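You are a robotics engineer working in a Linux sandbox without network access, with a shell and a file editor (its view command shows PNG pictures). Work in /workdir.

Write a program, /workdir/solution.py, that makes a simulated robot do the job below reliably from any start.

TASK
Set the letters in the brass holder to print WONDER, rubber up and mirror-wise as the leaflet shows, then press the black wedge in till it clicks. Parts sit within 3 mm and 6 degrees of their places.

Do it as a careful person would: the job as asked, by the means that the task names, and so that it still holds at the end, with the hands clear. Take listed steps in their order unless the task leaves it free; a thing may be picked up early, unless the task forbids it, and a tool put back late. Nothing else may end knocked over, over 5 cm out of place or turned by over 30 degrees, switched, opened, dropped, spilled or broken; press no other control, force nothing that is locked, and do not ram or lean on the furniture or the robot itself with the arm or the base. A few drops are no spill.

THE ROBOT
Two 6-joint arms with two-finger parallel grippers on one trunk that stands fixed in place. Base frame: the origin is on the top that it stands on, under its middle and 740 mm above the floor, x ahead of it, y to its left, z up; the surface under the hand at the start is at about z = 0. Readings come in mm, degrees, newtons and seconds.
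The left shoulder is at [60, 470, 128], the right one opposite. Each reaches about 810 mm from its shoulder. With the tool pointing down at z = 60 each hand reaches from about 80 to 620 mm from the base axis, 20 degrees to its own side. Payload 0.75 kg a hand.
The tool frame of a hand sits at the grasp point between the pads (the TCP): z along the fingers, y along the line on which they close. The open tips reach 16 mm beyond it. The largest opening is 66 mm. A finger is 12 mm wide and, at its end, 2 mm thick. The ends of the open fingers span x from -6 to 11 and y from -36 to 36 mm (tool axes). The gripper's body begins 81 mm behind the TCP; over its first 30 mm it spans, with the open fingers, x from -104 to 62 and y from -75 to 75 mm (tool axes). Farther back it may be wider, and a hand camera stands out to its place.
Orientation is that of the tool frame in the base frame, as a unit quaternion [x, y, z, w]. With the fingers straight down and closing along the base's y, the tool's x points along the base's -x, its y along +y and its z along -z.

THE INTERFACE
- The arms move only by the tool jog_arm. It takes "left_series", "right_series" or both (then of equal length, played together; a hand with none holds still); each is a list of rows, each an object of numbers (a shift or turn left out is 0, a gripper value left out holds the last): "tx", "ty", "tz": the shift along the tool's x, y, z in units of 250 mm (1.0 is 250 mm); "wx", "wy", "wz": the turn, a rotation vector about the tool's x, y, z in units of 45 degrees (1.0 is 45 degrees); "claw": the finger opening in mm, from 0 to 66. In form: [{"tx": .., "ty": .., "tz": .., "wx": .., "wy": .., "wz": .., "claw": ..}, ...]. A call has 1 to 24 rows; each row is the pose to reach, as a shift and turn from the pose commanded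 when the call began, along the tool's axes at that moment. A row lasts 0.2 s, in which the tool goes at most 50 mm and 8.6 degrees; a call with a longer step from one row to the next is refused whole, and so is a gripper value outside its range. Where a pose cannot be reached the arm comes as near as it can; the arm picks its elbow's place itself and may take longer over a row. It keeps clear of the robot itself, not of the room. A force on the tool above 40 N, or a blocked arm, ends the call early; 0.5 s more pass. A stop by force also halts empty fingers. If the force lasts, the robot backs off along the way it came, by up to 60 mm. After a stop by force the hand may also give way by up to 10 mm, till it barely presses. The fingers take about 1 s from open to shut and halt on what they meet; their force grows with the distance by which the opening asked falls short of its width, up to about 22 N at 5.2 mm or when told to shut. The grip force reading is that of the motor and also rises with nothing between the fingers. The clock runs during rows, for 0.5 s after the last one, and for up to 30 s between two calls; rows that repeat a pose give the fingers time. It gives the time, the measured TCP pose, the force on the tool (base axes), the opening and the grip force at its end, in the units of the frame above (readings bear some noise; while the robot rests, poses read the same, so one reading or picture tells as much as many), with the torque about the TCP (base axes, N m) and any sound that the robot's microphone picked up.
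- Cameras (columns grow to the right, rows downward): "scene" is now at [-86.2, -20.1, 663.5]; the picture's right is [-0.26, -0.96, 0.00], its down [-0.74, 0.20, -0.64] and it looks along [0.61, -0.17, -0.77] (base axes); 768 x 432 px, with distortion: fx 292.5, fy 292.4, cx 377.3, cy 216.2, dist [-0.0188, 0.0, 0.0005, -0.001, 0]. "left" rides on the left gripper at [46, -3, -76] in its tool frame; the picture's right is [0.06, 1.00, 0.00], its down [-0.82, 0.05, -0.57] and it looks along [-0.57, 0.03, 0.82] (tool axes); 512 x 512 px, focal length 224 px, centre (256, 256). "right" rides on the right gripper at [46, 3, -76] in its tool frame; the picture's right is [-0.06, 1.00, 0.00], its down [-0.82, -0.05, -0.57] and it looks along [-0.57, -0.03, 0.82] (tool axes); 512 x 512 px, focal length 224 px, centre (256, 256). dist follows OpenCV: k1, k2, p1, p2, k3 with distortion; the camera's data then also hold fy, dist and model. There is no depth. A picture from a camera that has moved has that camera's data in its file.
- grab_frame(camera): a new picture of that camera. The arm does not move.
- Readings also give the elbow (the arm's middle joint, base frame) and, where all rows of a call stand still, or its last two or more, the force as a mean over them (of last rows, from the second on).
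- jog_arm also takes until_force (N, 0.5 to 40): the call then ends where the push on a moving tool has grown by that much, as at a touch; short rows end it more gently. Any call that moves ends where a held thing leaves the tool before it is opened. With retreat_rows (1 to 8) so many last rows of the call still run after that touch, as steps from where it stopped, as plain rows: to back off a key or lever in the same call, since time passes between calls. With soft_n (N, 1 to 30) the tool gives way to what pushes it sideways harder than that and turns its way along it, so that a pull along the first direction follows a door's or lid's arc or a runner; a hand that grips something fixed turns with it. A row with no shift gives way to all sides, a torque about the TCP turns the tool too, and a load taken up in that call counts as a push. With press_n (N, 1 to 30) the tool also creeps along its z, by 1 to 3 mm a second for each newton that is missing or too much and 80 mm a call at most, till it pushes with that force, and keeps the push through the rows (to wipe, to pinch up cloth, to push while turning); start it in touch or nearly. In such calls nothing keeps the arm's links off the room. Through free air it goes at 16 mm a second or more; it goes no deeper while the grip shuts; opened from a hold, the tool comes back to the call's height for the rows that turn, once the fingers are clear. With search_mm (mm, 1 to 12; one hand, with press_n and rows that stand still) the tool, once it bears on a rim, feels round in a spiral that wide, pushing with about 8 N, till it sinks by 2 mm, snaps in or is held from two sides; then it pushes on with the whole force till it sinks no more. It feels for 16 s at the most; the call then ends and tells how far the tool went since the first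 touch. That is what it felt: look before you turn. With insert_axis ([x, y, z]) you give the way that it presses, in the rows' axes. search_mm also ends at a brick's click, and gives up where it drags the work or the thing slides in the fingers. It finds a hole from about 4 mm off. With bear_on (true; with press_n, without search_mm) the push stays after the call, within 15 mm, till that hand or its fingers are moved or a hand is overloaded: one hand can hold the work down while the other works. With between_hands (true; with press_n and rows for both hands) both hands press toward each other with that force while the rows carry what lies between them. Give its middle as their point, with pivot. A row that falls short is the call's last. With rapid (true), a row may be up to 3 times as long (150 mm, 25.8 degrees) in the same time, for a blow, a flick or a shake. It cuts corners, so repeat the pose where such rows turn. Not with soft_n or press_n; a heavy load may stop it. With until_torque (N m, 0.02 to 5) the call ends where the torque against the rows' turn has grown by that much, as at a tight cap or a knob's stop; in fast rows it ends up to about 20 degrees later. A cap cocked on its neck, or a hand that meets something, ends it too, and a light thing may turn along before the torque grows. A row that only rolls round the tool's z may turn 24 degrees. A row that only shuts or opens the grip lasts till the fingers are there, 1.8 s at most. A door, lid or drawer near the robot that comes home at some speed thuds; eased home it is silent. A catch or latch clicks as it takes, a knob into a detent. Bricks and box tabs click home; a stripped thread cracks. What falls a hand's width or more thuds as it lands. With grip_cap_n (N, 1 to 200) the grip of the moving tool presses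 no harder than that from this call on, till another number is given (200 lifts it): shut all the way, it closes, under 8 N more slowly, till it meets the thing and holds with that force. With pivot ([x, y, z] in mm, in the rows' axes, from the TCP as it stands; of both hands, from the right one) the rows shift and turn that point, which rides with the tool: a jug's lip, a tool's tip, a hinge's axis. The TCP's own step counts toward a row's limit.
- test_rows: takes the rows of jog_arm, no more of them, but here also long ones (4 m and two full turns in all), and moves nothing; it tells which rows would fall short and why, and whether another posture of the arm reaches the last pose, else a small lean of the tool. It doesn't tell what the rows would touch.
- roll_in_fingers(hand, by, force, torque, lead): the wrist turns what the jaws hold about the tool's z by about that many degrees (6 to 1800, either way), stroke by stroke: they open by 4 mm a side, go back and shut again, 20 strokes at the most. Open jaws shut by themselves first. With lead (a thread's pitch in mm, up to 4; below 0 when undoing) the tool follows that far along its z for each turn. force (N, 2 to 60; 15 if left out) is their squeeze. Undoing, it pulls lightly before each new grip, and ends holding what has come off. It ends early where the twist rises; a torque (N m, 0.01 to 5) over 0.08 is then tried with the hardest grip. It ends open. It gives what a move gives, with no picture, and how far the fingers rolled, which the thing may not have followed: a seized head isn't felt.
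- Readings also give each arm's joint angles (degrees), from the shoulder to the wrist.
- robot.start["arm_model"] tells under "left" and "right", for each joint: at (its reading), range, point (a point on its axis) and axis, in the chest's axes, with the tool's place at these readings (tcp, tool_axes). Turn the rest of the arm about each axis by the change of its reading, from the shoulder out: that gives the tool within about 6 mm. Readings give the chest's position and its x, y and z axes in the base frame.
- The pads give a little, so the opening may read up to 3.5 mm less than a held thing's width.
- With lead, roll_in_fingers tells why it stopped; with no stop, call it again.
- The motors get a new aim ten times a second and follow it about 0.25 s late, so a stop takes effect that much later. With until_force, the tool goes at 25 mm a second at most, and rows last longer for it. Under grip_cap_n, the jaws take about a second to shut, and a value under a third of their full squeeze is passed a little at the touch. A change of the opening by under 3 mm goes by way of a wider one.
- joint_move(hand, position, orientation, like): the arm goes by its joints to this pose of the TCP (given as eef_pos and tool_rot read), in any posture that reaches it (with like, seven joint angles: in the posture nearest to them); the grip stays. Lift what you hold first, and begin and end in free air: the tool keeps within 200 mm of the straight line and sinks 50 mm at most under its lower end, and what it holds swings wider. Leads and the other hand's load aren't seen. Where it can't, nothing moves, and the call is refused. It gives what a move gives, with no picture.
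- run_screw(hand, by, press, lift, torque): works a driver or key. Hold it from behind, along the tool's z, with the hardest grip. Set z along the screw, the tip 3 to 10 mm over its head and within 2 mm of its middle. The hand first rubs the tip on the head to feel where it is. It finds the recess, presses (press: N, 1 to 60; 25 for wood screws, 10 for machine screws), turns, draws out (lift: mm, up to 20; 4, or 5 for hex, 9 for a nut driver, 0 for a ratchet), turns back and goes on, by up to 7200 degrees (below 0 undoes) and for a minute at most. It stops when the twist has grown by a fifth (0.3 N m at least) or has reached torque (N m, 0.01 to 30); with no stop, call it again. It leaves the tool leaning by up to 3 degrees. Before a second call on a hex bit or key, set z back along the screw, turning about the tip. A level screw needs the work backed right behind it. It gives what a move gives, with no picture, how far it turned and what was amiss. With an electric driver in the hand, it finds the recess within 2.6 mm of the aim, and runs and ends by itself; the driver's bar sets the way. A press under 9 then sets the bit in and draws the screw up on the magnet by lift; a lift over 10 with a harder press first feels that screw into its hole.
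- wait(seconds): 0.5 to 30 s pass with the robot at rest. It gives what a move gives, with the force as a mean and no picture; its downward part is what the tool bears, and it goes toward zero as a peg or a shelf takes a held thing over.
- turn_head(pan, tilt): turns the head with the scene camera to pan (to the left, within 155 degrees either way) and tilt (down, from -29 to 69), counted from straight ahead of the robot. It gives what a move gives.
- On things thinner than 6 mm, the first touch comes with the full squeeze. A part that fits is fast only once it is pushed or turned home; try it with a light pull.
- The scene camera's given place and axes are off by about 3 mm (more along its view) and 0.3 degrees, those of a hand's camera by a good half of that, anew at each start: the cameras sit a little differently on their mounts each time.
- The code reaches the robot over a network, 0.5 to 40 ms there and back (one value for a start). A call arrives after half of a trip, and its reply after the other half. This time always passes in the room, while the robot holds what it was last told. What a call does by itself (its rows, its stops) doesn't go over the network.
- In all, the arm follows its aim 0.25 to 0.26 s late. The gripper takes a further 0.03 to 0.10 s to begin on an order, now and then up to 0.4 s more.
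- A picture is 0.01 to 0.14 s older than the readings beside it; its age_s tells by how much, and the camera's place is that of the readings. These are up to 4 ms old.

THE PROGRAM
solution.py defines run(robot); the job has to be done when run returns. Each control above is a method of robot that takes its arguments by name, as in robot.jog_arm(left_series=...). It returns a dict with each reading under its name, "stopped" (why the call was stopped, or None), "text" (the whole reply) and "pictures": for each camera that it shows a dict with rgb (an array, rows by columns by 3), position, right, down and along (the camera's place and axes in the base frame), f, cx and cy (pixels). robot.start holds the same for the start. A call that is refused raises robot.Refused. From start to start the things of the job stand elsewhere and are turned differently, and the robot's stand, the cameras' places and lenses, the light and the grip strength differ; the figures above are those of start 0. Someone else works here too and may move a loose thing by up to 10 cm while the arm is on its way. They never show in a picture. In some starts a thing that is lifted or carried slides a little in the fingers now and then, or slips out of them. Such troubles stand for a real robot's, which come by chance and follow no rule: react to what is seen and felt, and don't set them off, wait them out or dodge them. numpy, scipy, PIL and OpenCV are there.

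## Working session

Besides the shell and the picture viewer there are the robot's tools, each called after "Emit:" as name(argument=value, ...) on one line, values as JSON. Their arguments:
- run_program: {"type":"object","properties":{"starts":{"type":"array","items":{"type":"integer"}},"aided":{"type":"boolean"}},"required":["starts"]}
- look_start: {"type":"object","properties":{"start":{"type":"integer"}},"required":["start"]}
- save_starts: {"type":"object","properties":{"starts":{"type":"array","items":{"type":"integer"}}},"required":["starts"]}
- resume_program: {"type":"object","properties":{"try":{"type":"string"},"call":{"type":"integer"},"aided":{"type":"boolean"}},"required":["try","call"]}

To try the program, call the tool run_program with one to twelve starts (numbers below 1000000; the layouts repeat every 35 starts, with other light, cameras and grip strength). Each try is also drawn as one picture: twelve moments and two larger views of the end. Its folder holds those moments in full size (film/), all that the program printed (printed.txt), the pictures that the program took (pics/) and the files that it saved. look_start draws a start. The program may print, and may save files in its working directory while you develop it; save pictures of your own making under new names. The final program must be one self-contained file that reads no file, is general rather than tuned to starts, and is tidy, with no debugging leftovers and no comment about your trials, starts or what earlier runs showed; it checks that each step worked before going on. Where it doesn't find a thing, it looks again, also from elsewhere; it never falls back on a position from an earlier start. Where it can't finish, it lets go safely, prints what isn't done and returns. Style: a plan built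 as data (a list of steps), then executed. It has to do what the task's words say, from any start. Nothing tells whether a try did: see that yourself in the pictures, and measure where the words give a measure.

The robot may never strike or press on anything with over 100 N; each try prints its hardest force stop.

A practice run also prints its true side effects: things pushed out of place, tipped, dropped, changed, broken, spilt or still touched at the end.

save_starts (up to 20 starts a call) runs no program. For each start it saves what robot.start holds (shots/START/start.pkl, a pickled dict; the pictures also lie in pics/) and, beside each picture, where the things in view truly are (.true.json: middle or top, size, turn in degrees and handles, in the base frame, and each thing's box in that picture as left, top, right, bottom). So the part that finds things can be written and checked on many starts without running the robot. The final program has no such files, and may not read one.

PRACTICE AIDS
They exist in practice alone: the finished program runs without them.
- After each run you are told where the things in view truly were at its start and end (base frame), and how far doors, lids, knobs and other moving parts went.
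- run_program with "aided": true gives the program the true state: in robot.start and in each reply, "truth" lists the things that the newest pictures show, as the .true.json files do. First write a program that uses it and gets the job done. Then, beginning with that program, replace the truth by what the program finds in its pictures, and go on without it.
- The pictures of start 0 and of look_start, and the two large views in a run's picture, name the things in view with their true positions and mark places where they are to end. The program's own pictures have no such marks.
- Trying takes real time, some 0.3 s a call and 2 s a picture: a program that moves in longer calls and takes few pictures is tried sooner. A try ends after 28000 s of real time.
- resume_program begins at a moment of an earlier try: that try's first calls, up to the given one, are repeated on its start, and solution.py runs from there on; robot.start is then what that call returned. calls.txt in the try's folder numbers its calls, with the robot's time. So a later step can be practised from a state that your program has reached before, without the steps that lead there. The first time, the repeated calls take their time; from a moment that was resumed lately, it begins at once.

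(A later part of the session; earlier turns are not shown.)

```bash
cd /workdir && cat parts/p2*
```

```text
# ----------------------------------------------------------------------------------------- vision

RED, YELLOW, DARK, GREY = range(4)               # what sets a thing off; GREY: lighter or darker
CHANNELS = np.array([[1, -1.4, 0.4], [0, 1, -1], [-1 / 3] * 3, [1 / 3] * 3], np.float32)
TABLE, BLACK = 140, 72                           # the latter is darker than any shadow
BRASS = 0.42                                     # yellower than any wood
FAR = 1.5                                        # pixels by which an edge is missed altogether
FINGER_OUTLINE = np.array([[15.3, 19.3, -20], [8.17, 0.48, 18.24], [-1.29, -0.22, 16.34],
                           [-14.5, 3.45, -20]])
# Of the edge points: the share met, their count, those not on lines along x, and the mean miss.
Fit = namedtuple("Fit", "pose share count across miss")


class Solid:
    """Stacked rectangles (width, depth, z) of one colour; an open end adjoins another solid."""

    def __init__(self, channel, rings, bottom=True, top=True, seam=None, x=0.0):
        self.channel, self.seam = channel, seam
        self.corners = np.array([(x + sx * w / 2, sy * d / 2, z) for w, d, z in rings
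                                 for sx, sy in ((1, -1), (1, 1), (-1, 1), (-1, -1))])
        last = len(self.corners) - 4
        self.faces = [(r + i, r + (i + 1) % 4, r + 4 + (i + 1) % 4, r + 4 + i)
                      for r in range(0, last, 4) for i in range(4)]
        self.faces += [(3, 2, 1, 0)] * bottom + [tuple(range(last, last + 4))] * top
        a, b, c = (self.corners[[face[i] for face in self.faces]] for i in range(3))
        self.normals = np.cross(b - a, c - b)
        self.offsets = (self.normals * a).sum(1)

    def outline(self, eye):
        """The edges round the faces that an eye sees, running one way; if grey, also those between."""
        edges = {(face[i], face[(i + 1) % 4]) for i in range(4)
                 for face in itertools.compress(self.faces, self.normals @ eye > self.offsets)}
        return [(self.corners[i], self.corners[j], self.channel) for i, j in sorted(edges)
                if ((j, i) not in edges or self.channel == GREY and i < j)
                and not self.corners[i, 2] == self.corners[j, 2] == self.seam]


class Shape:
    def __init__(self, *solids):
        self.solids = solids
        self.corners = np.vstack([solid.corners for solid in solids])
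        self.middle = (self.corners.min(0) + self.corners.max(0)) / 2

    def outline(self, eye):
        return [edge for solid in self.solids for edge in solid.outline(eye)]

    def resting(self, rotation, x, y, z=0.0):
        """Its pose when it rests at height z, turned so, with its middle over x, y."""
        middle, lowest = carry(rotation, self.middle), carry(rotation, self.corners)[:, 2].min()
        return shift(x - middle[0], y - middle[1], z - lowest) @ rotation


class FilledHolder(Shape):
    """The holder and the rubber of its letters, with or without the ends of the row."""

    def __init__(self, count, slack, row_ends):
        length, self.row_ends = row_end(count) + CHANNEL_END, row_ends
        rings = [(length, DEPTH, FLOOR + z) for z in (WOOD_TOP, RUBBER_TOP)]
        rubber = Solid(RED, rings, x=slack + length / 2 - CHANNEL_END)
        super().__init__(*HOLDER.solids, *[rubber] * (count > 0))

    def outline(self, eye):
        """The holder's end faces mirror the table, so only their upper edges count."""
        return [(a, b, channel) for a, b, channel in super().outline(eye)
                if a[0] != b[0] or (self.row_ends if channel == RED else a[2] == b[2] == RIM)]


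class Fingers:
    """The outline of both fingers in the tool's frame."""
    middle = np.zeros(3)

    def __init__(self, opening):
        one = FINGER_OUTLINE + (0, opening / 2, 0)
        self.sides = one, one * (1, -1, 1)

    def outline(self, _eye):
        return [(a, b, DARK) for line in (self.sides[0], self.sides[1][::-1])
                for a, b in zip(line, line[1:])]


def stamp_shape(width):
    return Shape(Solid(YELLOW, [(width, DEPTH, 0), (width, DEPTH, WOOD_TOP)], top=False,
                       seam=WOOD_TOP),
                 Solid(RED, [(width, DEPTH, WOOD_TOP), (width, DEPTH, RUBBER_TOP)], bottom=False))


SHAPES = {letter: stamp_shape(WIDTH[letter]) for letter in GLYPHS}
TOPS = {letter: Shape(shape.solids[-1]) for letter, shape in SHAPES.items()}
WEDGE_RINGS = [(WEDGE_FOOT, DEPTH, 0), *((WIDTH[WEDGE], DEPTH, z) for z in (WEDGE_TAPER, WEDGE_TOP))]
SHAPES[WEDGE] = Shape(Solid(DARK, WEDGE_RINGS))
TOPS[WEDGE] = Shape(Solid(GREY, WEDGE_RINGS, seam=WEDGE_TAPER))      # for before other dark things
HOLDER = Shape(Solid(YELLOW, [(HOLDER_LENGTH, HOLDER_WIDTH, 1),
                              (HOLDER_LENGTH, HOLDER_WIDTH, RIM)]))


def remap(image, pixels):
    grid = np.float32(pixels).reshape(len(pixels), -1, 2)
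    values = cv2.remap(image, grid, None, cv2.INTER_LINEAR, borderMode=cv2.BORDER_REPLICATE)
    return values.reshape(pixels.shape[:-1] + image.shape[2:])


def likeness(a, b):
    a, b = a - a.mean(), b - b.mean()
    return float((a * b).sum() / (np.linalg.norm(a) * np.linalg.norm(b) + 1e-9))


def spread_of(place, tilt):
    """How far a guess at a resting piece may be off, about and along its own axes."""
    up = abs(place[2, :3])
    return np.r_[tilt + (6 - tilt) * up, 4 + up]


def weight_of(fit):
    return (FAR - fit.miss) * fit.count ** 0.2


def lying(name, point, rests, z=0.0):
    """The poses of a piece that rests in one of these ways at a point, turned anyhow."""
    return [SHAPES[name].resting(turn(z=yaw) @ rest, *point[:2], z)
            for rest in rests for yaw in range(0, 180 if abs(rest[2, 2]) > 0.5 else 360, 12)]


def camera_pose(picture):
    axes = np.array([picture["right"], picture["down"], picture["along"]]).T
    return pose(picture["position"], Rotation.from_matrix(axes).as_matrix())


class View:
    """A picture, balanced so that the table is a middle grey, and its camera's pose."""

    def __init__(self, picture, camera):
        self.camera = camera
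        self.focal = np.array([picture["f"], picture.get("fy", picture["f"])])
        self.centre = np.array([picture["cx"], picture["cy"]]) - 0.5
        rgb = np.float32(picture["rgb"])
        if "dist" in picture:
            lens = np.eye(3)
            lens[[0, 1], [0, 1]], lens[:2, 2] = self.focal, self.centre
            rgb = cv2.undistort(rgb, lens, np.array(picture["dist"], float))
        lit = rgb[::4, ::4].reshape(-1, 3)
        lit = lit[lit.min(1) > 0.55 * np.percentile(lit.min(1), 85)]
        tint = np.median(lit / lit.mean(1, keepdims=True), 0)
        self.rgb = np.float32(rgb * TABLE / (tint * np.median(lit.mean(1))))
        self.channels = self.rgb @ CHANNELS.T
        soft = cv2.GaussianBlur(self.channels, (0, 0), 0.8)
        self.grey = soft[..., GREY]
        self.redness = soft[..., RED] / (self.grey + 20)
        self.yellowness = soft[..., YELLOW] / (self.grey + 20)
        self.warmth = self.redness + 1.4 * self.yellowness
        darkness = 0.5 - self.grey / (2 * TABLE)
        self.tints = np.clip(np.dstack([self.redness, self.yellowness, darkness, darkness]), 0, 0.5)
        self.blind = np.ones(rgb.shape[:2], np.uint8)
        self.blind[5:-5, 5:-5] = 0

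    def without_brass(self):
        """The same view with the brass painted over like the table."""
        brass = np.clip((self.yellowness - BRASS) / 0.2 + 0.7, 0, 1)[..., None]
        view = copy.copy(self)
        view.channels = (1 - brass) * self.channels + brass * (CHANNELS.sum(1) * TABLE)
        view.tints = (1 - brass) * self.tints
        for image in (view.channels, view.tints):        # its blurred rim looks like wood
            image[..., YELLOW] = cv2.morphologyEx(image[..., YELLOW], cv2.MORPH_OPEN, np.ones((5, 5)))
        return view

    def project(self, points):
        local = carry(inverse(self.camera), points)
        return self.focal * local[..., :2] / np.maximum(local[..., 2:], 5) + self.centre

    def drop(self, pixels, z):
        """The points at height z that these pixels show."""
        flat = (np.asarray(pixels, float) - self.centre) / self.focal
        rays = np.concatenate([flat, np.ones_like(flat[..., :1])], -1) @ self.camera[:3, :3].T
        eye = self.camera[:3, 3]
        return eye + rays * (z - eye[2]) / np.minimum(rays[..., 2:], -1e-3)

    def cover(self, mask, points, margin=4):
        """Paint the outline of a convex thing into a mask."""
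        hull = cv2.convexHull(np.int32(np.clip(self.project(points), -4000, 4000)))
        cv2.fillConvexPoly(mask, hull, 1)
        if margin:
            cv2.polylines(mask, [hull], True, 1, 2 * margin)
        return mask

    def hide_fingers(self, tool, opening):
        for side in Fingers(opening).sides:
            outer, tip, heel, inner = self.project(carry(tool, side))
            away = np.sign(outer[0] - tip[0]) * 600
            edge = np.int32([outer + (away, -70), outer, tip, heel, heel + 8 * (inner - heel),
                             outer + (away, 600)])
            cv2.fillPoly(self.blind, [edge], 1)
            cv2.polylines(self.blind, [edge], True, 1, 7)
        self.blind[470:] = 1

    def hidden(self, pixels, blind=None):
        blind = self.blind if blind is None else blind
        pixels = np.int32(np.clip(pixels + 0.5, 0, np.array(blind.shape[::-1]) - 1))
        return blind[pixels[..., 1], pixels[..., 0]] > 0

    def sample(self, image, points):
        return remap(image, self.project(points))

    def edge_points(self, shape, place, blind, spacing=5):
        """Points along the outline in view: in the shape's frame, their direction and channel."""
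        found = [np.zeros((0, 7))]
        for a, b, channel in shape.outline(carry(inverse(place), self.camera[:3, 3])):
            part = np.linspace(0, 1, 60)
            pixels = self.project(carry(place, a + np.outer(part, b - a)))
            run = np.r_[0, np.cumsum(np.minimum(np.hypot(*np.diff(pixels, axis=0).T), 30))]
            count = int((run[-1] - 4) / spacing)
            if count > 0:
                part = np.interp(2 + (np.arange(count) + 0.5) * (run[-1] - 4) / count, run, part)
                way = np.r_[(b - a) / np.linalg.norm(b - a), channel]
                found.append(np.c_[a + np.outer(part, b - a), np.tile(way, (count, 1))])
        found = np.vstack(found)
        found = found[~self.hidden(self.project(carry(place, found[:, :3])), blind)]
        return found[:, :3], found[:, 3:6], np.int32(found[:, 6])

    def find_edges(self, place, points, ways, channels, reach, on_brass):
        """Seek each edge across its line, where its channel falls off toward the outside."""
        pixels = self.project(carry(place, points))
        along = self.project(carry(place, points + 0.1 * ways)) - pixels
        along /= np.linalg.norm(along, axis=1, keepdims=True) + 1e-9
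        outward = along[:, ::-1] * (-1, 1)
        steps = np.arange(-reach - 2, reach + 2.01, 0.25)
        grid = (pixels[:, None, None] + steps[:, None, None] * outward[:, None, None]
                + np.arange(-2, 3)[:, None] * along[:, None, None])
        index = np.arange(len(points))
        profile = remap(self.channels, grid).mean(2)[index, :, channels]
        fall = -4 * gaussian_filter1d(profile, 2.4, axis=1, order=1)[:, 7:-7]
        either_way = (channels == GREY) | on_brass & (channels == YELLOW)
        fall[either_way] = abs(fall[either_way])
        steps, middle = steps[8:-8], fall[:, 1:-1]
        peaks = np.where((middle > fall[:, :-2]) & (middle >= fall[:, 2:]), middle, 0)
        best = np.argmax(peaks * np.exp(-0.5 * (steps / reach) ** 2), 1)
        a, b, c = (fall[index, best + i] for i in range(3))
        offset = steps[best] + 0.125 * (a - c) / np.minimum(a - 2 * b + c, -1e-6)
        clear = peaks[index, best] > np.where(channels >= DARK, 7, 3)
        return pixels + np.where(clear, offset, 0)[:, None] * outward, outward, clear

    def fit(self, shape, guess, spread, reaches=(6, 4, 3, 2, 2), blind=None, on_brass=False):
        """Lay a shape's outline on the picture's edges.

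        spread tells how far the guess may be off: turns about, then shifts along its own axes.
        """
        def moved(change):
            rotation = spin(change[:3])
            return guess @ pose(shape.middle + change[3:] - rotation @ shape.middle, rotation)

        change, firmness = np.zeros(6), np.diag(np.power(spread, -2.0))
        for reach in reaches:
            points, ways, channels = self.edge_points(shape, moved(change), blind)
            if len(points) < 4:
                return Fit(guess, 0.0, 0, 0, FAR)
            edges, outward, clear = self.find_edges(moved(change), points, ways, channels, reach,
                                                    on_brass)

            def misses(change):
                return ((self.project(carry(moved(change), points)) - edges) * outward).sum(1)

            slopes = np.array([misses(change + 0.01 * step) - misses(change - 0.01 * step)
                               for step in np.eye(6)]).T / 0.02
            for scale in (reach / 2, reach / 3, reach / 4):
                miss = misses(change)
                weighed = slopes.T * clear / (1 + (miss / scale) ** 2) ** 2 / (0.2 * reach) ** 2
                change = change - np.linalg.solve(weighed @ slopes + firmness,
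                                                  weighed @ miss + firmness @ change)
        miss = np.where(clear, np.minimum(abs(misses(change)), FAR), FAR)
        met = miss < 1.0
        return Fit(moved(change), met.mean(), met.sum(), met[abs(ways[:, 0]) < 0.5].sum(),
                   miss.mean())

    def contrasts(self, shape, places, blind, gap):
        """For poses round the middle one, how sharply a shape's colours lie inside its outline."""
        guess = places[len(places) // 2]
        points, ways, channels = self.edge_points(shape, guess, np.zeros_like(self.blind), 7)
        if not len(points):
            return np.zeros(len(places))
        ends = np.einsum("nij,kpj->knpi", places[:, :3, :3], np.array([points, points + ways]))
        pixels, ahead = self.project(ends + places[:, None, :3, 3])
        outward = (ahead - pixels)[..., ::-1] * (-1, 1)
        outward *= gap / (np.linalg.norm(outward, axis=-1, keepdims=True) + 1e-9)
        seen = ~self.hidden(pixels, blind)
        step = remap(self.tints, pixels - outward) - remap(self.tints, pixels + outward)
        step = step[:, np.arange(len(points)), channels]
        step = np.where(channels == GREY, abs(step), step)
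        return (step * seen).sum(1) / (seen.sum(1) + 0.15 * len(points))

    def best_outline(self, shape, places, blind=None, gap=2.5):
        """Of poses round the middle one, that which suits the picture best."""
        distance = np.linalg.norm(places[:, :3, 3] - places[len(places) // 2, :3, 3], axis=1)
        scores = self.contrasts(shape, places, blind, gap)
        return places[np.argmax((scores + 1e-6) * (400 - distance))]

    def blobs(self, mask, least):
        """The pixels of each connected patch of a mask."""
        count, labels, stats, _ = cv2.connectedComponentsWithStats(np.uint8(mask))
        return [np.argwhere(labels[y:y + h, x:x + w] == i)[:, ::-1] + (x, y)
                for i, (x, y, w, h, area) in enumerate(stats) if i and area >= least]

    def cluttered(self):
        """The blind pixels, and those of dark things much larger than the wedge."""
        radius = self.focal[0] * 32 / self.camera[2, 3]
        core = cv2.distanceTransform(np.uint8(self.grey < BLACK + 9), cv2.DIST_L2, 5) > radius
        return self.blind | (cv2.distanceTransform(np.uint8(~core), cv2.DIST_L2, 5) < radius + 3)

    def things(self, where, least):
        """The patches of wood and rubber, and the small black patches beside them."""
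        brass = cv2.erode(np.uint8(self.yellowness > 0.5), np.ones((3, 3)))
        where = where & (cv2.dilate(brass, np.ones((9, 9))) == 0)
        warm, taken = self.blobs(where & (self.warmth > 0.25), least), self.cluttered()
        for pixels in warm:
            self.cover(taken, self.drop(pixels, 0), 3)
        thin = np.ones((1 + 2 * int(self.focal[0] * 3 / self.camera[2, 3]),) * 2)
        black = np.uint8(where & (taken == 0) & (self.grey < BLACK))
        return warm, self.blobs(cv2.morphologyEx(black, cv2.MORPH_OPEN, thin), least)

    def ground(self):
        """The point of the table behind each pixel."""
        return self.drop(np.moveaxis(np.indices(self.grey.shape)[::-1], 0, -1), 0)

    def shows(self, point, radius=0.0):
        """Whether what lies round a point is in the clear, and seen from steeply above."""
        ray = self.camera[:3, 3] - point
        around = point + radius * np.array([[1, 0, 0], [0, 1, 0], [-1, 0, 0], [0, -1, 0]])
        return np.hypot(*ray[:2]) < 1.1 * ray[2] and not self.hidden(self.project(around)).any()

    def face(self, place, width, z=GLYPH_TOP - 0.3):
        """The ink on a stamp's top, laid out like the glyphs."""
        ticks = (np.arange(14) - 6.5) / 16
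        points = np.stack(np.broadcast_arrays(ticks * width, -ticks[:, None] * DEPTH, z), -1)
        return -self.sample(self.rgb, carry(place, points))[..., 0]

    def reads(self, letter, place):
        return likeness(self.face(place, WIDTH[letter]), GLYPHS[letter])

    def label(self, letter, place):
        """How much better index letters show on the y sides of a stamp than on its x sides."""
        eye, marks = carry(inverse(place), self.camera[:3, 3]), 0.0
        for axis, sign in ((1, 1), (0, -1)):
            half = (WIDTH[letter], DEPTH)[axis] / 2
            slant = (abs(eye[axis]) - half) / np.linalg.norm(eye)
            if slant > 0.15:
                points = np.zeros((15, 15, 3))
                points[..., axis] = np.sign(eye[axis]) * half
                points[..., 1 - axis] = np.linspace(-5, 5, 15)
                points[..., 2] = np.linspace(9, 22, 15)[:, None]
                wood = self.sample(self.grey, carry(place, points))
                marks += sign * (wood.std(1).mean() / wood.mean() - 0.04)
        return marks

    def rubber_tops(self, z):
        """Guesses at the pose of each red top: (pose, extent along x, extent along y)."""
        red = cv2.morphologyEx(np.uint8(self.redness > 0.26), cv2.MORPH_CLOSE, np.ones((5, 5)))
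        for pixels in self.blobs(red, 60):
            points = self.drop(pixels, z + RUBBER_TOP - 0.6)
            (x, y), (a, b), yaw = cv2.minAreaRect(np.float32(points[:, :2]))
            if 10 < min(a, b) and max(a, b) < 38 and self.hidden(pixels).mean() < 0.15:
                yield upright(x, y, yaw, z), a, b

    def read_stamp(self, top, a, b, tilt):
        """Which letter a red top shows: (letter, fit), or None."""
        guesses = []
        for quarter, letter in itertools.product(range(4), GLYPHS):
            if quarter < 2 or letter not in TWO_WAY:
                place, (along, across) = top @ turn(z=90 * quarter), ((a, b), (b, a))[quarter % 2]
                misfit = abs(np.log(along / across * DEPTH / WIDTH[letter]))
                guesses.append((self.reads(letter, place) - misfit, letter, place))
        results = []
        for _, letter, place in sorted(guesses, key=lambda guess: -guess[0])[:4]:
            fit = self.fit(SHAPES[letter], place, spread_of(place, tilt), (4, 3, 2, 2))
            match = self.reads(letter, fit.pose)
            if match > 0.68 and fit.share > 0.55:
                hint = np.clip(self.label(letter, fit.pose), -0.05, 0.05) * (letter == "O")
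                results.append((match + 0.2 * fit.share + hint, letter, fit))
        return max(results, key=lambda result: result[0])[1:] if results else None

    def make_out(self, shape, guesses, tilt, least, span=13.5):
        """The fit of a piece near one of these poses, if it meets the least share; else None."""
        blind, ticks, peaks = self.cluttered(), np.arange(-span, span + 1, 1.5), []
        for guess in guesses:
            places = nudges(guess, ticks, ticks, [0])
            scores = self.contrasts(shape, places, blind, 2)
            best = scores == maximum_filter(scores.reshape(len(ticks), -1), 5).ravel()
            peaks += zip(scores[best], places[best])
        fits = [self.fit(shape, place, spread_of(place, tilt), (4, 3, 2, 2), blind)
                for _, place in sorted(peaks, key=lambda peak: -peak[0])[:10]]
        fit = max(fits, key=weight_of)
        return fit if fit.share > least and fit.count > 6 else None
```

```bash
cd /workdir && cat parts/p3*
```

```text
# ---------------------------------------------------------------------------------------- the arm

NEARLY = np.array([0.12, 0.7, 0.2, 0, 0, 0])


class Arm:
    """One arm.  Poses given to it are true ones; it allows for its joints' offsets and friction."""

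    def __init__(self, robot, hand, sounds):
        self.robot, self.hand, self.sounds, self.reply = robot, hand, sounds, robot.start
        self.command = self.reading()
        self.mount = inverse(self.reading()) @ camera_pose(robot.start["pictures"][hand])
        self.mount_error = np.eye(4)
        self.offsets, self.doubt = np.zeros(6), np.eye(6) * 3.0 ** 2
        self.bias, self.adrift = np.zeros(6), True

    def value(self, name):
        return self.reply[f"{self.hand}_{name}"]

    def reading(self):
        return pose(self.value("eef_pos"), Rotation.from_quat(self.value("tool_rot")).as_matrix())

    def axes(self, tool):
        return forward(self.hand, joints_for(self.hand, tool)).axes

    def to_true(self, tool, sign=1):
        return pose(tool[:3, 3], spin(sign * self.offsets @ self.axes(tool)) @ tool[:3, :3])

    def to_read(self, tool):
        near = self.to_true(tool, -1)
        return pose(tool[:3, 3], spin(-self.offsets @ self.axes(near)) @ tool[:3, :3])

    def tool(self):
        return self.to_true(self.reading())

    def learn(self, view, error, spread):
        """Refine the joints' offsets from the turn by which a view is off, and right the view."""
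        axes = self.axes(view.reading).T
        self.doubt += np.eye(6) * 0.15 ** 2
        gain = self.doubt @ axes.T @ np.linalg.inv(axes @ self.doubt @ axes.T + spread)
        self.offsets = self.offsets + gain @ error
        self.doubt -= gain @ axes @ self.doubt
        before = view.tool
        self.place(view)
        return view.tool @ inverse(before)

    def tilt_doubt(self):
        axes = self.axes(self.reading()).T[:2]
        return max(0.5, np.sqrt(np.trace(axes @ self.doubt @ axes.T) / 2))

    def place(self, view):
        view.tool = self.to_true(view.reading)
        view.camera = view.tool @ self.mount_error @ self.mount

    def look(self):
        picture = self.robot.grab_frame(camera=self.hand)["pictures"][self.hand]
        view = View(picture, np.eye(4))
        view.reading = camera_pose(picture) @ inverse(self.mount)
        self.place(view)
        view.hide_fingers(view.tool, self.value("grip_width"))
        return view

    def calibrate(self):
        """Find from the fingers' outline where the camera sits on the hand."""
        view, fingers = self.look(), Fingers(self.value("grip_width"))
        view.blind[:] = 0
        fits = [view.fit(fingers, view.tool @ shift(z=z), (0.05, 0.05, 0.05, 3, 3, 4),
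                         (14, 10, 6, 6, 4, 3, 2, 2)) for z in (0, -3, 3)]
        fit = max(fits, key=lambda fit: fit.share)
        if fit.share > 0.7:
            self.mount_error = inverse(fit.pose) @ view.tool @ self.mount_error
        return fit.share > 0.7

    def rows(self, commands, claw=None):
        """The arguments that give commanded poses to the robot, one to a row."""
        rows = []
        for change in inverse(self.command) @ commands:
            numbers = np.r_[change[:3, 3] / 250, spin_of(change) / 45]
            rows.append(dict(zip(("tx", "ty", "tz", "wx", "wy", "wz"), map(float, numbers))))
            if claw is not None:
                rows[-1]["claw"] = float(claw)
        return {f"{self.hand}_series": rows}

    def can_take(self, tool, margin=5):
        """Whether the robot lets the hand come this close to the arm's own foot."""
        inward = (SHOULDER[self.hand] - carry(tool, [(0, 0, 0), (0, 0, -110)]))[:, :2]
        distance = np.linalg.norm(inward, axis=1)
        if distance.min() > 190:
            return True
        closer = shift(*margin * inward[0] / distance[0]) @ self.to_read(tool)
        return "no clear posture" not in self.robot.test_rows(**self.rows([closer]))["text"]

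    def send(self, commands, claw=None, step=40):
        """Go through commanded poses in rows of at most this step; tells whether all were met."""
        stops = []
        for a, b in zip([self.command, *commands], commands):
            count = 1 + int(max(np.linalg.norm((b - a)[:3, 3]) / step, angle_between(a, b) / 7.6))
            stops += [between(a, b, (i + 1) / count) for i in range(count)]
        for batch in np.array_split(stops, -(-len(stops) // 22)):
            self.reply = self.robot.jog_arm(**self.rows(batch, claw))
            self.command = batch[-1]
            self.sounds.append(str(self.reply.get("heard") or ""))
            if self.reply["stopped"]:
                self.command, self.adrift = self.reading(), True
                raise Trouble(self.reply["stopped"])
            if "out of reach" in self.reply["text"]:
                self.command, self.adrift = self.lead(self.joints(), 0), True
                return False
        return True

    def grip(self, opening):
        self.send([self.command] * 2, opening)

    def aim(self, goal, now):
        """The joint angles for a goal; a heavy joint that is nearly there stays where it is."""
        goal, free = self.to_read(goal), np.ones(6, bool)
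        wanted, weight = joints_for(self.hand, goal), np.array([1, 1, 1, 0.7, 0.7, 2.0])
        for group in ([1], [0, 2]):
            free[group] = abs(wanted - now)[group] > NEARLY[group]
            wanted[~free] = now[~free]
            chain = forward(self.hand, wanted)
            levers = np.radians(np.cross(chain.axes, chain.tool[:3, 3] - chain.points))
            miss = np.r_[goal[:3, 3] - chain.tool[:3, 3], spin_of(goal @ inverse(chain.tool))]
            wanted[free] += np.linalg.lstsq((np.c_[levers, chain.axes][free] * weight).T,
                                            miss * weight, rcond=None)[0]
        return wanted, np.sign(wanted - now) * (abs(wanted - now) > 0.1)

    def lead(self, joints, ways):
        """The command that takes the joints to these angles against their friction."""
        points = forward(self.hand, joints).points - SHOULDER[self.hand]
        elbow, wrist = points[[2, 4]] @ spin((0, 0, joints[0]))[:, 0]
        load = (0.8 * elbow + 1.5 * wrist) / 1000
        sag = np.array([0, -1.22 * load, -0.42, 0, 0, 0])
        friction = np.array([0.14, 1.02 * load, 0.43, 0.18, 0.15, 0.22])
        return forward(self.hand, joints + sag + ways * friction + self.bias).tool

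    def joints(self):
        return joints_for(self.hand, self.reading())

    def glide(self, goal, *before):
        """Go to a goal through free air, and note how far the joints stay behind."""
        wanted, ways = self.aim(goal, self.joints())
        commands = [self.lead(*self.aim(tool, self.joints())) for tool in before]
        commands += [self.lead(wanted, ways)] * 2 + [self.lead(wanted, 0)]
        if self.send(commands, step=12):
            self.bias += 0.5 * np.clip(wanted - self.joints(), -0.6, 0.6) * (1, 0, 1, 1, 1, 1)

    def settle(self, goal, within, tries):
        """Glide to a goal again and again till the tool is there; gives the distance left."""
        for _ in range(tries):
            off = inverse(goal) @ self.tool()
            if max(np.linalg.norm(off[:3, 3]), *abs(spin_of(off)) / (1.2, 1.2, 0.6)) < within:
                break
            self.glide(goal)
        return np.linalg.norm((goal - self.tool())[:3, 3])

    def push(self, *goals):
        """Go slowly through goals that may lie beyond what the tool meets."""
        commands, now = [], self.joints()
        for goal in goals:
            now, ways = self.aim(goal, now)
            commands.append(self.lead(now, ways))
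        self.send(commands, step=2)

    def follow(self, tools, claw=None):
        """Sweep through poses that lie close together."""
        self.bias[:] = 0
        commands = [self.lead(joints_for(self.hand, self.to_read(tool)), 0) for tool in tools]
        if not self.send(commands, claw):
            raise Trouble(f"the {self.hand} arm falls short")
        if self.adrift:                          # at first, or after a call cut short, the command is unknown
            self.reply = self.robot.joint_move(
                hand=self.hand, position=self.command[:3, 3].tolist(),
                orientation=Rotation.from_matrix(self.command[:3, :3]).as_quat().tolist(),
                like=self.value("joint angles"))
            self.adrift = False
```

```bash
cd /workdir && cat parts/p4*
```

```text
# --------------------------------------------------------------------------------------- the room

BODY = np.array([[[-30, -75, -112], [30, 75, -81]], [[-106, -23, -135], [-30, 23, -81]],
                 [[30, -10, -90], [62, 10, -66]], [[-32, -32, -220], [32, 32, -112]]], float)
BODY += np.array([[-8], [8]])                    # boxes round the hand, with a margin
FIXED = np.array([(10, 0, z, 28) for z in range(0, 480, 30)]        # balls round the head's post
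                 + [(*shoulder[:2], z, 62) for shoulder in SHOULDER.values() for z in (40, 110)]
                 + [(*shoulder[:2] + 82 * spin((0, 0, angle))[:2, 0], 3, 18)
                    for shoulder in SHOULDER.values() for angle in range(0, 360, 15)])
RIM_BALLS = np.array([(x, y, RIM - 5, 5) for x in range(-72, 73, 6) for y in (-15, 15)]
                     + [(x, y, RIM - 5, 5) for x in (-72, 72) for y in (-8, 0, 8)], float)
RASTER = np.array([(x, y, 16) for x in (90, 200, 310, 420) for y in range(-520, 200, 130)
                   if x > 200 or y > -300]       # places to search: a grid, and round the arm's foot
                  + [SHOULDER["right"] + spin((0, 0, angle)) @ (145, 0, -112)
                     for angle in (-35, 5, 45, 85)])
LEAFLET_LEAN, LONGEST_SPAN = np.radians(36), 594.0
FINGERTIP = np.array([3.0, 0.0, 17.0])
FINGER_EDGES = np.array([[-6.2, 0.0, 4.0], [10.7, 0.0, 4.0]])       # level with the letters' tops
RESTS = (np.eye(4), turn(y=90), turn(x=90), turn(x=180))             # upright, then tumbled
ROLLED = [turn(x=roll) @ rest for rest in (np.eye(4), turn(z=90), turn(y=90), turn(y=-90))
          for roll in range(0, 360 if rest[2, 2] > 0.5 else 180, 15)]    # an edge along the holder
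GRASPS = sorted((abs(pitch) / 12 + abs(along) / 2 + abs(skew) * 0.6, pitch, along, skew)
                for pitch in (0, 12, -12, 24, -24, 34, -36, -48)
                for along in (0, 4, -4) for skew in (0, 15, -15, 30, -30))
TRAVEL_HEIGHT, LOOK_HEIGHT, LAST_LOOK = 100.0, 75.0, 26.0    # the last two: over a grasp
DETOUR = 5.0                                     # the cost of putting a piece down on the way
Setting = namedtuple("Setting", "cost facing entry end")     # entry and end: along the holder


def finger_boxes(opening):
    one = np.array([[[-4, 0, 6], [10, 5, 18]], [[-7, 0, -6], [13, 12, 6]],
                    [[-15, 0, -30], [16, 24, -6]], [[-20, 0, -81], [20, 40, -30]]], float)
    one[..., 1] += opening / 2
    return np.concatenate([one, np.sort(one * (1, -1, 1), axis=1)])


def to_wrist(hand, tool):
    return tool[:3, 3] - HAND_LENGTH * tool[:3, 2] - SHOULDER[hand]


def within_reach(hand, tool):
    """A pose drawn in toward the shoulder as far as the arm needs it."""
    wrist = to_wrist(hand, tool)
    part = np.sqrt((LONGEST_SPAN - 4) ** 2 - wrist[2] ** 2) / np.hypot(*wrist[:2])
    return shift(*wrist[:2] * min(part - 1, 0)) @ tool


def raised(hand, tool, height):
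    """A pose higher up: back along the tool, but plumb among the things where the arm has room."""
    cramped = apart(tool, pose(SHOULDER[hand])) < 160
    plumb = 0 if cramped else np.clip(60 - tool[2, 3], 0, height)
    return shift(z=plumb) @ tool @ shift(z=(height - plumb) / tool[2, 2])


def lifted(hand, tool, height):
    return within_reach(hand, raised(hand, tool, height))


def to_polar(hand, tool):
    """A pose as bearing and distance from the shoulder, height, heading and lean."""
    x, y, z = tool[:3, 3] - SHOULDER[hand]
    joints = joints_for(hand, tool)
    heading = np.degrees(np.arctan2(-tool[0, 1], tool[1, 1]))
    heading = joints[0] - joints[5] + wrap(heading - joints[0] + joints[5])
    lean = spin_of(inverse(turn(z=heading) @ DOWN) @ tool)
    return np.r_[np.degrees(np.arctan2(y, x)), np.hypot(x, y), z, heading, lean]


def sweep(hand, stops):
    """The poses of a sweep round the shoulder through polar stops."""
    tools = []
    for a, b in zip(stops, stops[1:]):
        length = np.linalg.norm((np.radians(b[0] - a[0]) * max(a[1], b[1]), *(b - a)[1:3]))
        count = 1 + int(max(length / 30, np.linalg.norm((b - a)[3:]) / 7))
        for bearing, distance, z, heading, *lean in np.linspace(a, b, count + 1)[1:]:
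            position = SHOULDER[hand] + spin((0, 0, bearing)) @ (distance, 0, z)
            tools.append(pose(position) @ turn(z=heading) @ DOWN @ turn(*lean))
    return tools


def sweeps(hand, start, goal):
    """Ways from one pose to another: the direct one, then ways over the open middle."""
    ends = to_polar(hand, start), to_polar(hand, goal)
    yield sweep(hand, ends)
    for z, turning in itertools.product((5, 100), (0, 1)):
        hubs = []
        for bearing, _, _, heading, *_ in ends:
            inward = np.clip(bearing, *sorted(-SIDE[hand] * np.array([20, 60])))
            hubs.append(np.r_[inward, 330, z, heading + turning * (inward - bearing), 0, 0, 0])
        yield sweep(hand, (ends[0], *hubs, ends[1]))


def pitch_of(tool):
    """How far a tool is turned from straight down about the line on which its fingers close."""
    return np.degrees(np.arctan2(tool[2, 0], -tool[2, 2]))


def grasp_width(name, hold):
    return np.ptp(SHAPES[name].corners @ hold[:3, 1])


def holds(name, piece):
    """The ways to take a piece from above, as (effort, the tool's pose in the piece's frame)."""
    corners = carry(piece, SHAPES[name].corners)
    x, y, _ = carry(piece, SHAPES[name].middle)
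    z = corners[:, 2].min() + np.clip(np.ptp(corners[:, 2]) - 6, 11, 22)
    for effort, pitch, along, skew in GRASPS:
        for axis, side in itertools.product(np.argsort(abs(piece[2, :3]))[:2], (90, -90)):
            heading = np.degrees(np.arctan2(piece[1, axis], piece[0, axis])) + side + skew
            tip = upright(x, y, heading, z) @ shift(x=along) @ turn(y=pitch) @ DOWN @ shift(z=6)
            yield effort, inverse(piece) @ tip @ pose(-FINGERTIP)


def gripped(name, hold, opening):
    """A hold after the fingers have centred the piece and, if they have shut so far, squared it."""
    middle, piece = SHAPES[name].middle, inverse(hold)
    square = turned(piece, righting(piece, axis=1), middle)
    if opening < grasp_width(name, inverse(square)) + 0.5:
        piece = square
    return inverse(shift(y=-carry(piece, middle)[1]) @ piece)


class Room:
    """What is known of the things on the table."""

    def __init__(self, arms):
        self.arms = arms
        self.wall, self.leaflet = -590.0, upright(430, -200, 0)
        self.holder = None
        self.row = []            # the pieces that are set
        self.slack = 0.0         # how far they stand from the holder's plain end
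        self.pieces = {}         # the poses of the loose ones that have been told apart
        self.dropped = set()     # the pieces that may have tumbled
        self.stopovers = []      # the pieces that have been put down on the way
        self.failed = []         # the hands and tool poses that did not get at a piece
        self.spots = []          # where something small has been seen
        self.shades = []         # a raster over the table, what the head sees worst coming first

    def on_table(self, points):
        """Whether points lie in the part of the table that belongs to this job."""
        x, y = points[..., 0], points[..., 1]
        behind_arm = (x < 150) & (y < -510)
        return ((carry(inverse(self.leaflet), points)[..., 0] < -4) & (np.hypot(x, y) > 72)
                & (x > -40) & (y > self.wall + 8) & (y < 235) & ~behind_arm)

    def in_holder(self, point, margin=0.0):
        if self.holder is None:
            return False
        x, y, _ = abs(carry(inverse(self.holder), point))
        return bool(x < HOLDER_LENGTH / 2 + margin and y < HOLDER_WIDTH / 2 + margin)

    def in_row(self, point):
        return (bool(self.row) and self.in_holder(point)
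                and carry(inverse(self.holder), point)[0] < row_end(len(self.row)) + self.slack)

    def seat(self, name):
        return self.holder @ shift(slot(name) + self.slack, 0, FLOOR)

    def middle(self, name):
        return carry(self.pieces[name], SHAPES[name].middle)

    def map_bounds(self, view):
        """Find the dark foot of the side wall and the bright foot of the leaflet."""
        ys = np.arange(-700.0, -540.0)
        floor = np.stack(np.broadcast_arrays(np.arange(200.0, 460, 5)[:, None], ys, 0), -1)
        profile = np.median(view.sample(view.grey, floor), 0)
        self.wall = ys[np.argmax(gaussian_filter1d(profile, 14) - gaussian_filter1d(profile, 3))]
        places = nudges(upright(0, -200, 0), range(360, 620, 3), [0], range(-12, 13))
        line = np.array([(x, y, 0, 1) for y in range(-150, 151, 10) for x in (-5, 5)])
        grey = view.sample(view.grey, np.einsum("nij,pj->npi", places[:, :3], line))
        step = np.minimum(grey[:, 1::2] - grey[:, ::2], 50).mean(1)
        self.leaflet = places[np.argmax(step - 0.05 * places[:, 0, 3])]

    def map_holder(self, view, table):
        """Find the holder, but not which way round it lies; tells whether it was found."""
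        fits = []
        for pixels in view.blobs(table & (view.yellowness > BRASS), 80):
            (x, y), (a, b), yaw = cv2.minAreaRect(np.float32(view.drop(pixels, 15)[:, :2]))
            if max(a, b) > 80:
                places = nudges(upright(x, y, yaw + 90 * (b > a)), range(-40, 41, 4),
                                range(-9, 10, 3), range(-8, 9, 2))
                guess = view.best_outline(HOLDER, places)
                fits.append(view.fit(HOLDER, guess, (0.1, 0.1, 4, 6, 6, 0.5), (3, 2, 2)))
        fit = max(fits, key=lambda fit: fit.count, default=None)
        if fit is None or fit.share < 0.4:
            return False
        if self.holder is None:
            self.holder = upright(*fit.pose[:2, 3], yaw_of(fit.pose))
        swing = wrap(yaw_of(fit.pose) - yaw_of(self.holder), 180)
        if apart(fit.pose, self.holder) > 12 or abs(swing) > 8:
            self.holder = upright(*fit.pose[:2, 3], yaw_of(self.holder) + swing)
        return True

    def survey(self, view):
        """Take stock from the head's picture; tells whether the holder is in it."""
        self.map_bounds(view)
        table = self.on_table(view.ground()) & (view.blind == 0)
        found = self.map_holder(view, table)
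        for pixels in itertools.chain(*view.things(table & ~self.holder_mask(view), 12)):
            points = view.drop(pixels, 16)
            if np.ptp(points, axis=0).max() < 70:
                self.spots = self.spots_beyond(points.mean(0), 12) + [points.mean(0)]
        around = np.array(list(itertools.product(range(-60, 61, 10), range(-60, 61, 10), [0])))
        light = view.sample(view.grey, RASTER[:, None] + around).mean(1)
        self.shades = list(filter(self.on_table, RASTER[np.argsort(light)]))
        return found

    def holder_mask(self, view):
        """The pixels that may show the holder and the row in it."""
        mask = np.zeros_like(view.blind)
        if self.holder is not None:
            margin = int(10 * view.focal[0] / np.linalg.norm((view.camera - self.holder)[:3, 3]))
            view.cover(mask, carry(self.holder, HOLDER.corners), margin)
            for name in self.row:
                view.cover(mask, carry(self.seat(name), SHAPES[name].corners), margin)
        return mask > 0

    def legibility(self, view, holder, blind):
        """How well the letters of the row read if the holder lies so; fair if none is in view."""
        matches = []
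        for letter in self.row[:LETTERS]:
            seat = holder @ inverse(self.holder) @ self.seat(letter)
            if not view.hidden(view.project(carry(seat, TOPS[letter].corners)), blind).any():
                matches.append(view.reads(letter, seat))
        return np.mean(matches or 0.6)

    def rest_height(self, point):
        return FLOOR if self.in_holder(point, -8) else 0.0

    def read(self, view, tilt):
        """The loose stamps that stand in a hand's picture, as (letter, fit), the nearest first."""
        found = []
        for z in (0.0, FLOOR):
            for top, a, b in view.rubber_tops(z):
                point = carry(top, (0, 0, RUBBER_TOP))
                if (self.on_table(point) and self.rest_height(point) == z and view.shows(point)
                        and not self.in_row(point)):
                    found.append(view.read_stamp(top, a, b, tilt))
        return sorted((stamp for stamp in found if stamp and stamp[0] not in self.row),
                      key=lambda stamp: apart(stamp[1].pose, view.camera))

    def notice(self, view, tilt):
        """Note what a hand's picture shows, and strike out what has gone.

        Gives the patches of wood that are no standing stamp.
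        """
        seen, known = {}, np.uint8(self.holder_mask(view))
        for letter, fit in self.read(view, tilt):
            seen[letter] = fit.pose
            view.cover(known, carry(fit.pose, SHAPES[letter].corners))
        warm, dark = view.things(self.on_table(view.ground()) & (known == 0) & (view.blind == 0), 90)
        warm = [view.drop(pixels, 14).mean(0) for pixels in warm]
        spots = list(warm)
        wedge = self.spot_wedge(view, [view.drop(pixels, 16).mean(0) for pixels in dark], tilt)
        if wedge is not None:
            seen[WEDGE] = wedge
            spots.append(carry(wedge, SHAPES[WEDGE].middle))
        self.spots = [spot for spot in self.spots if not view.shows(spot, 20)]
        self.spots += [spot for spot in spots if view.shows(spot, 20)]
        for name in list(self.pieces):
            point = self.middle(name)
            if view.shows(point, 20) and all(np.linalg.norm(point - spot) > 24 for spot in spots):
                self.forget(name)
        for name, place in seen.items():
            self.note(name, place)
        return warm

    def spot_wedge(self, view, spots, tilt):
        """The pose of the loose wedge at one of these dark spots, or where it was before."""
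        before, fits = self.pieces.get(WEDGE), []
        rests, least = (RESTS, 0.6) if WEDGE in self.dropped else (RESTS[:1], 0.7)
        for spot in spots * (WEDGE not in self.row):
            if view.shows(spot, 16):
                found = [view.make_out(SHAPES[WEDGE], lying(WEDGE, spot, [rest]), tilt, least)
                         for rest in rests]
                fits += found if any(found) else [
                    view.make_out(TOPS[WEDGE], lying(WEDGE, spot, rests[:1]), tilt, 0.8)]
        if not any(fits) and before is not None and view.shows(self.middle(WEDGE), 16):
            fits.append(view.make_out(TOPS[WEDGE], [before], tilt, 0.55))
        core = 0.7 * SHAPES[WEDGE].corners + 0.3 * SHAPES[WEDGE].middle
        fits = [fit for fit in fits
                if fit and view.sample(view.warmth, carry(fit.pose, core)).mean() < 0.15]
        if not fits:
            return None
        place = max(fits, key=weight_of).pose
        if before is not None and abs(place[2, 0]) > 0.9 and place[:3, 2] @ before[:3, 2] < -0.9:
            return turned(place, (0, 0, 180), SHAPES[WEDGE].middle)      # the taper barely shows
        return place

    def spot_stray(self, view, name):
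        """The pose of a piece that has fallen onto the holder or against it, or None."""
        row, tops = np.zeros_like(view.blind), np.zeros_like(view.blind)
        for letter in self.row:
            view.cover(row, carry(self.seat(letter), SHAPES[letter].corners))
            view.cover(tops, carry(self.seat(letter), TOPS[letter].corners), 0)
        if name == WEDGE:
            odd = (view.grey < BLACK + 15) & (view.warmth < 0.15)
        else:
            odd = (view.warmth > 0.3) & (view.redness > 0.05) & (view.yellowness < BRASS)
            odd &= (row == 0) | (tops > 0) & (view.redness < 0.2)
        odd = np.uint8(odd & (view.blind == 0))
        fits, table, plain = [], self.holder[2, 3], view.without_brass()
        for pixels in view.blobs(cv2.morphologyEx(odd, cv2.MORPH_OPEN, np.ones((7, 7))), 150):
            for z in table + np.array([0, FLOOR, RIM, FLOOR + GLYPH_TOP]):
                x, y, _ = view.drop(pixels, z + 16).mean(0)
                if self.in_holder((x, y, 0), 30 if z == table else 0):
                    guesses = lying(name, (x, y), RESTS, z) + [SHAPES[name].resting(
                        turn(z=yaw_of(self.holder)) @ rest, x, y, z) for rest in ROLLED]
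                    fits.append(plain.make_out(SHAPES[name], guesses, 6, 0.5, 7.5))
        fit = max(filter(None, fits), key=weight_of, default=None)
        return fit and shift(z=-table) @ fit.pose

    def note(self, name, place):
        point = carry(place, SHAPES[name].middle)
        rotation = turn(*righting(place)) @ pose(rotation=place[:3, :3])
        self.pieces[name] = SHAPES[name].resting(rotation, *point[:2], self.rest_height(point))

    def spots_beyond(self, point, distance):
        return [spot for spot in self.spots if np.hypot(*(spot - point)[:2]) > distance]

    def strangers(self):
        """The spots at which no known piece stands."""
        return [spot for spot in self.spots if not self.in_holder(spot, 6) and all(
            np.hypot(*(spot - self.middle(name))[:2]) > 26 for name in self.pieces)]

    def lose(self, name):
        """Count a piece among the unknown things again; it may have tumbled."""
        if name in self.pieces:
            point = self.middle(name)
            self.forget(name)
            self.spots.append(point)
        self.dropped.add(name)

    def forget(self, name):
        self.spots = self.spots_beyond(self.middle(name), 20)
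        del self.pieces[name]

    def balls(self, without=None, holder=True):
        """Balls (x, y, z, radius) round all that stands about."""
        balls = [FIXED] + [[(*spot, 16)] for spot in self.strangers()]
        balls += [[(*self.middle(name), 16)] for name in self.pieces if name != without]
        if holder and self.holder is not None:
            balls.append(np.c_[carry(self.holder, RIM_BALLS[:, :3]), RIM_BALLS[:, 3]])
            balls += [[(*carry(self.seat(name), (0, 0, 21)), 10)] for name in self.row]
        return np.vstack(balls)

    def clearance(self, hand, tool, opening, balls):
        """How many mm a pose is from touching something or from the arm's limits."""
        joints = joints_for(hand, tool)
        limits = (LONGEST_SPAN - np.linalg.norm(to_wrist(hand, tool)), joints[4] - 14,
                  3 * np.min((joints - JOINT_RANGE[0], JOINT_RANGE[1] - joints)) - 24)
        crook = SHOULDER[hand][1] + 300 * np.prod(np.sin(np.radians(joints[:2])))
        boxes = np.concatenate([BODY, finger_boxes(opening)])
        local = carry(inverse(tool), balls[:, :3])[:, None]
        outside = np.maximum(np.maximum(boxes[:, 0] - local, local - boxes[:, 1]), 0)
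        loose = (np.linalg.norm(outside, axis=-1) - balls[:, 3:]).min()
        corners = carry(tool, boxes[:, np.indices((2, 2, 2)).reshape(3, 8).T, range(3)])
        _, y, z = corners.reshape(-1, 3).T
        behind = carry(inverse(self.leaflet), corners)[..., 0].ravel()
        leaflet = z * np.sin(LEAFLET_LEAN) - behind * np.cos(LEAFLET_LEAN)
        other_job = np.minimum(np.maximum(235 - y, z - 60), np.maximum(275 - y, z - 145))
        return min(*limits, crook - self.wall - 42, loose, z.min(), y.min() - self.wall - 4,
                   leaflet.min(), other_job.min())

    def strain(self, hand, tools, opening, balls, leeway=4):
        """What it costs to bring the tool to these poses; infinite where it does not fit."""
        least = np.inf
        for tool in tools:
            least = min(least, self.clearance(hand, tool, opening, balls))
            if least < -leeway:
                return np.inf
        if not all(self.arms[hand].can_take(tool, min(5, 10 - leeway)) for tool in tools):
            return np.inf
        return max(0, 12 - least) / 8 + max(0, -least) * 2 + 0.5 * (hand == "left")

    def ways(self, hand, goal, opening):
        """The ways to a goal that touch nothing, as (how much roomier they could be, poses)."""
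        start, above = (lifted(hand, tool, max(0, TRAVEL_HEIGHT - tool[2, 3]))
                        for tool in (self.arms[hand].tool(), goal))
        balls = self.balls()
        enough = min(12, *(self.clearance(hand, tool, opening, balls) for tool in (start, above)))
        for tools in sweeps(hand, start, above):
            least = min(self.clearance(hand, tool, opening, balls) for tool in tools)
            if least > min(enough, 0) - 12:
                yield enough - least, [start, *tools, goal]

    def route(self, hand, goal, opening):
        """The poses of the first way to a goal that is roomy, or else of the roomiest."""
        ways = []
        for lack, tools in self.ways(hand, goal, opening):
            ways.append((lack + 100 * (not all(map(self.arms[hand].can_take, tools[1:-1]))), tools))
            if ways[-1][0] < 2:
                break
        if not ways:
            raise Trouble(f"the {hand} arm has no clear way")
        return min(ways, key=lambda way: way[0])[1]

    def viewpoint(self, arm, point, distance, headings=range(0, 360, 30)):
        """A hand and a pose from which its camera has a point in the clear part of its picture."""
        balls, options, least, best = self.balls(), [], np.inf, None
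        for hand, heading, pitch, aside in itertools.product(SIDE, headings, (0, 18, -18, -34),
                                                             (0, 60, -60)):
            tool = (pose(point) @ turn(z=heading) @ turn(y=pitch) @ DOWN
                    @ shift(0.09 * distance - 46, aside, 76 - distance))
            rolling = abs(joints_for(hand, tool)[5] - arm.joints()[5]) / 150
            effort = abs(pitch) / 12 + abs(aside) / 40 + (rolling if hand == arm.hand else 3)
            options.append((effort, hand, tool))
        for effort, hand, tool in sorted(options, key=lambda option: option[0]):
            cost = effort + (self.strain(hand, [tool], 60, balls) if effort < least else 0)
            if cost < least and any(self.ways(hand, tool, 60)):
                least, best = cost, (hand, tool)
        return best

    def table_strain(self, hand, name, piece, hold, leeway=4):
        tools = [piece @ hold, *(lifted(hand, piece @ hold, z) for z in (LAST_LOOK, LOOK_HEIGHT))]
        return self.strain(hand, tools, grasp_width(name, hold) + 13, self.balls(name), leeway)

    def setting(self, hand, name, hold, leeway=0):
        """The best way to set a piece that is held so, if there is one.

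        Where the plain end is hard to get at, the row stays short of it until later pieces push it.
        """
        if (abs(hold[1, 1]) < 0.99 or hold[2, 2] > -0.75
                or carry(hold, FINGERTIP)[2] < RIM - FLOOR + 1.5):
            return None
        balls, best = self.balls(without=name, holder=False), Setting(np.inf, None, 0, 0)
        most = min(most_slack(name), self.slack if self.row else np.inf)
        for slack, half in itertools.product(np.unique(np.minimum(range(0, 100, 15), most)),
                                             range(1 + (name in TWO_WAY))):
            end = slot(name) + slack
            entry = slot(name) + GAP + (self.slack if self.row else slack)
            cost, facing = slack / 25, turn(z=180 * half)
            if name == WEDGE:                    # its fingers should pass beside the last letter
                entry = end = slot(name) + self.slack / 2
                cost += 2 * max(0, -5.5 - carry(facing @ hold, FINGER_EDGES)[:, 0].min())
            if cost < best.cost:
                tools = [self.holder @ shift(x, 0, FLOOR + z) @ facing @ hold
                         for x, z in ((end, 0), (entry, 0), (entry, 36))]
                tools.append(lifted(hand, tools[0], 55))
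                stretch = max(np.linalg.norm(to_wrist(hand, tool)) for tool in tools[:2]) - 545
                cost += max(0, stretch) / 10 + self.strain(hand, tools, DEPTH + 10, balls, leeway)
                if cost < best.cost:
                    best = Setting(cost, facing, entry, end)
        return best if best.cost < np.inf else None

    def free_places(self, name):
        """Roomy places on the table, the handiest first."""
        balls = self.balls(without=name)
        places = np.array([(x, y, 16) for x in range(110, 450, 30) for y in range(-390, 160, 30)
                           if np.hypot(x - 60, abs(y) - 470) > 225])
        room = (np.linalg.norm(places[:, None] - balls[:, :3], axis=-1) - balls[:, 3]).min(1)
        room = np.minimum(room, -carry(inverse(self.leaflet), places)[:, 0] - 30)
        cost = np.linalg.norm(places - (280, -100, 16), axis=1) - 4 * np.minimum(room, 65)
        return places[np.argsort(cost)][room[np.argsort(cost)] > 28]

    def best_setters(self, name):
        """The few hands and holds that take and set a piece most easily, as (cost, hand, hold)."""
        ways, least = [], np.inf
        for effort, hold in itertools.takewhile(lambda way: 2 * way[0] < least + 2.5,
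                                                holds(name, np.eye(4))):
            for hand in SIDE:
                if setting := self.setting(hand, name, hold):
                    ways.append((2 * effort + setting.cost, hand, hold))
                    least = min(least, ways[-1][0])
        return sorted((way for way in ways if way[0] < least + 2.5), key=lambda way: way[0])

    def stopover(self, hand, name, hold, piece):
        """A pose on the table from which a piece that is held so is nearer to being set."""
        rests = [piece @ turn(*hold[:3, 1] * angle) for angle in (0, 90, -90)]
        rests = [pose(rotation=spin(righting(rest)) @ rest[:3, :3]) for rest in rests]
        rest = min(rests, key=lambda rest: lean_of(rest) + 1000 * (abs(pitch_of(rest @ hold)) > 62))
        pitch = pitch_of(rest @ hold)            # what the wrist can't turn, the piece tips back
        rest = rest @ turn(*hold[:3, 1] * (np.clip(pitch, -40, 36) - pitch))
        z = max(0, 7 - carry(SHAPES[name].resting(rest, 0, 0) @ hold, FINGERTIP)[2])
        setters, least, best = self.best_setters(name) if lean_of(rest) < 45 else [], np.inf, None
        for x, y, _ in self.free_places(name):
            for yaw in range(0, 360, 30):
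                goal = SHAPES[name].resting(turn(z=yaw) @ rest, x, y, z)
                if (cost := self.table_strain(hand, name, goal, hold)) < least:
                    flat = turned(goal, righting(goal), (0, 0, 0))
                    onward = (way[0] - setters[0][0] + self.table_strain(way[1], name, flat, way[2])
                              for way in setters)
                    cost += min(*onward, 4 * DETOUR) if setters else 0
                    if cost < least:
                        least, best = cost, goal
            if least < 1.6:
                break
        return best

    def best_pick(self, name, piece):
        """The cheapest hand and hold to pick a piece up with, and whether they can set it."""
        least, best, setters = np.inf, None, self.best_setters(name)
        detour = DETOUR * (1 + self.stopovers.count(name)) + (setters[0][0] if setters else 0)
        for effort, hold in itertools.takewhile(lambda way: way[0] < least, holds(name, piece)):
            for hand in SIDE:
                cost = effort + 2 * DETOUR * sum(
                    hand == other and apart(piece @ hold, tool) < 20
                    and angle_between(piece @ hold, tool) < 19 for other, tool in self.failed)
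                if cost < least and (cost := cost + self.table_strain(hand, name, piece, hold)) < least:
                    onward = detour * (1 if lean_of(piece) < 45 else 2 - self.rights(piece, hold))
                    setting = lean_of(piece) < 45 and self.setting(hand, name, hold)
                    direct = bool(setting) and effort + setting.cost < onward
                    cost += effort + setting.cost if direct else onward
                    above = lifted(hand, piece @ hold, LOOK_HEIGHT)
                    if cost < least and any(self.ways(hand, above, grasp_width(name, hold) + 13)):
                        least, best = cost, (hand, hold, direct)
        return best

    @staticmethod
    def rights(piece, hold):
        """Whether a quarter turn of the wrist brings a tumbled piece nearer to standing."""
        rests = (piece @ turn(*hold[:3, 1] * angle) for angle in (90, -90))
        return any(lean_of(rest) < lean_of(piece) - 45 and abs(pitch_of(rest @ hold)) < 57
                   for rest in rests)
```

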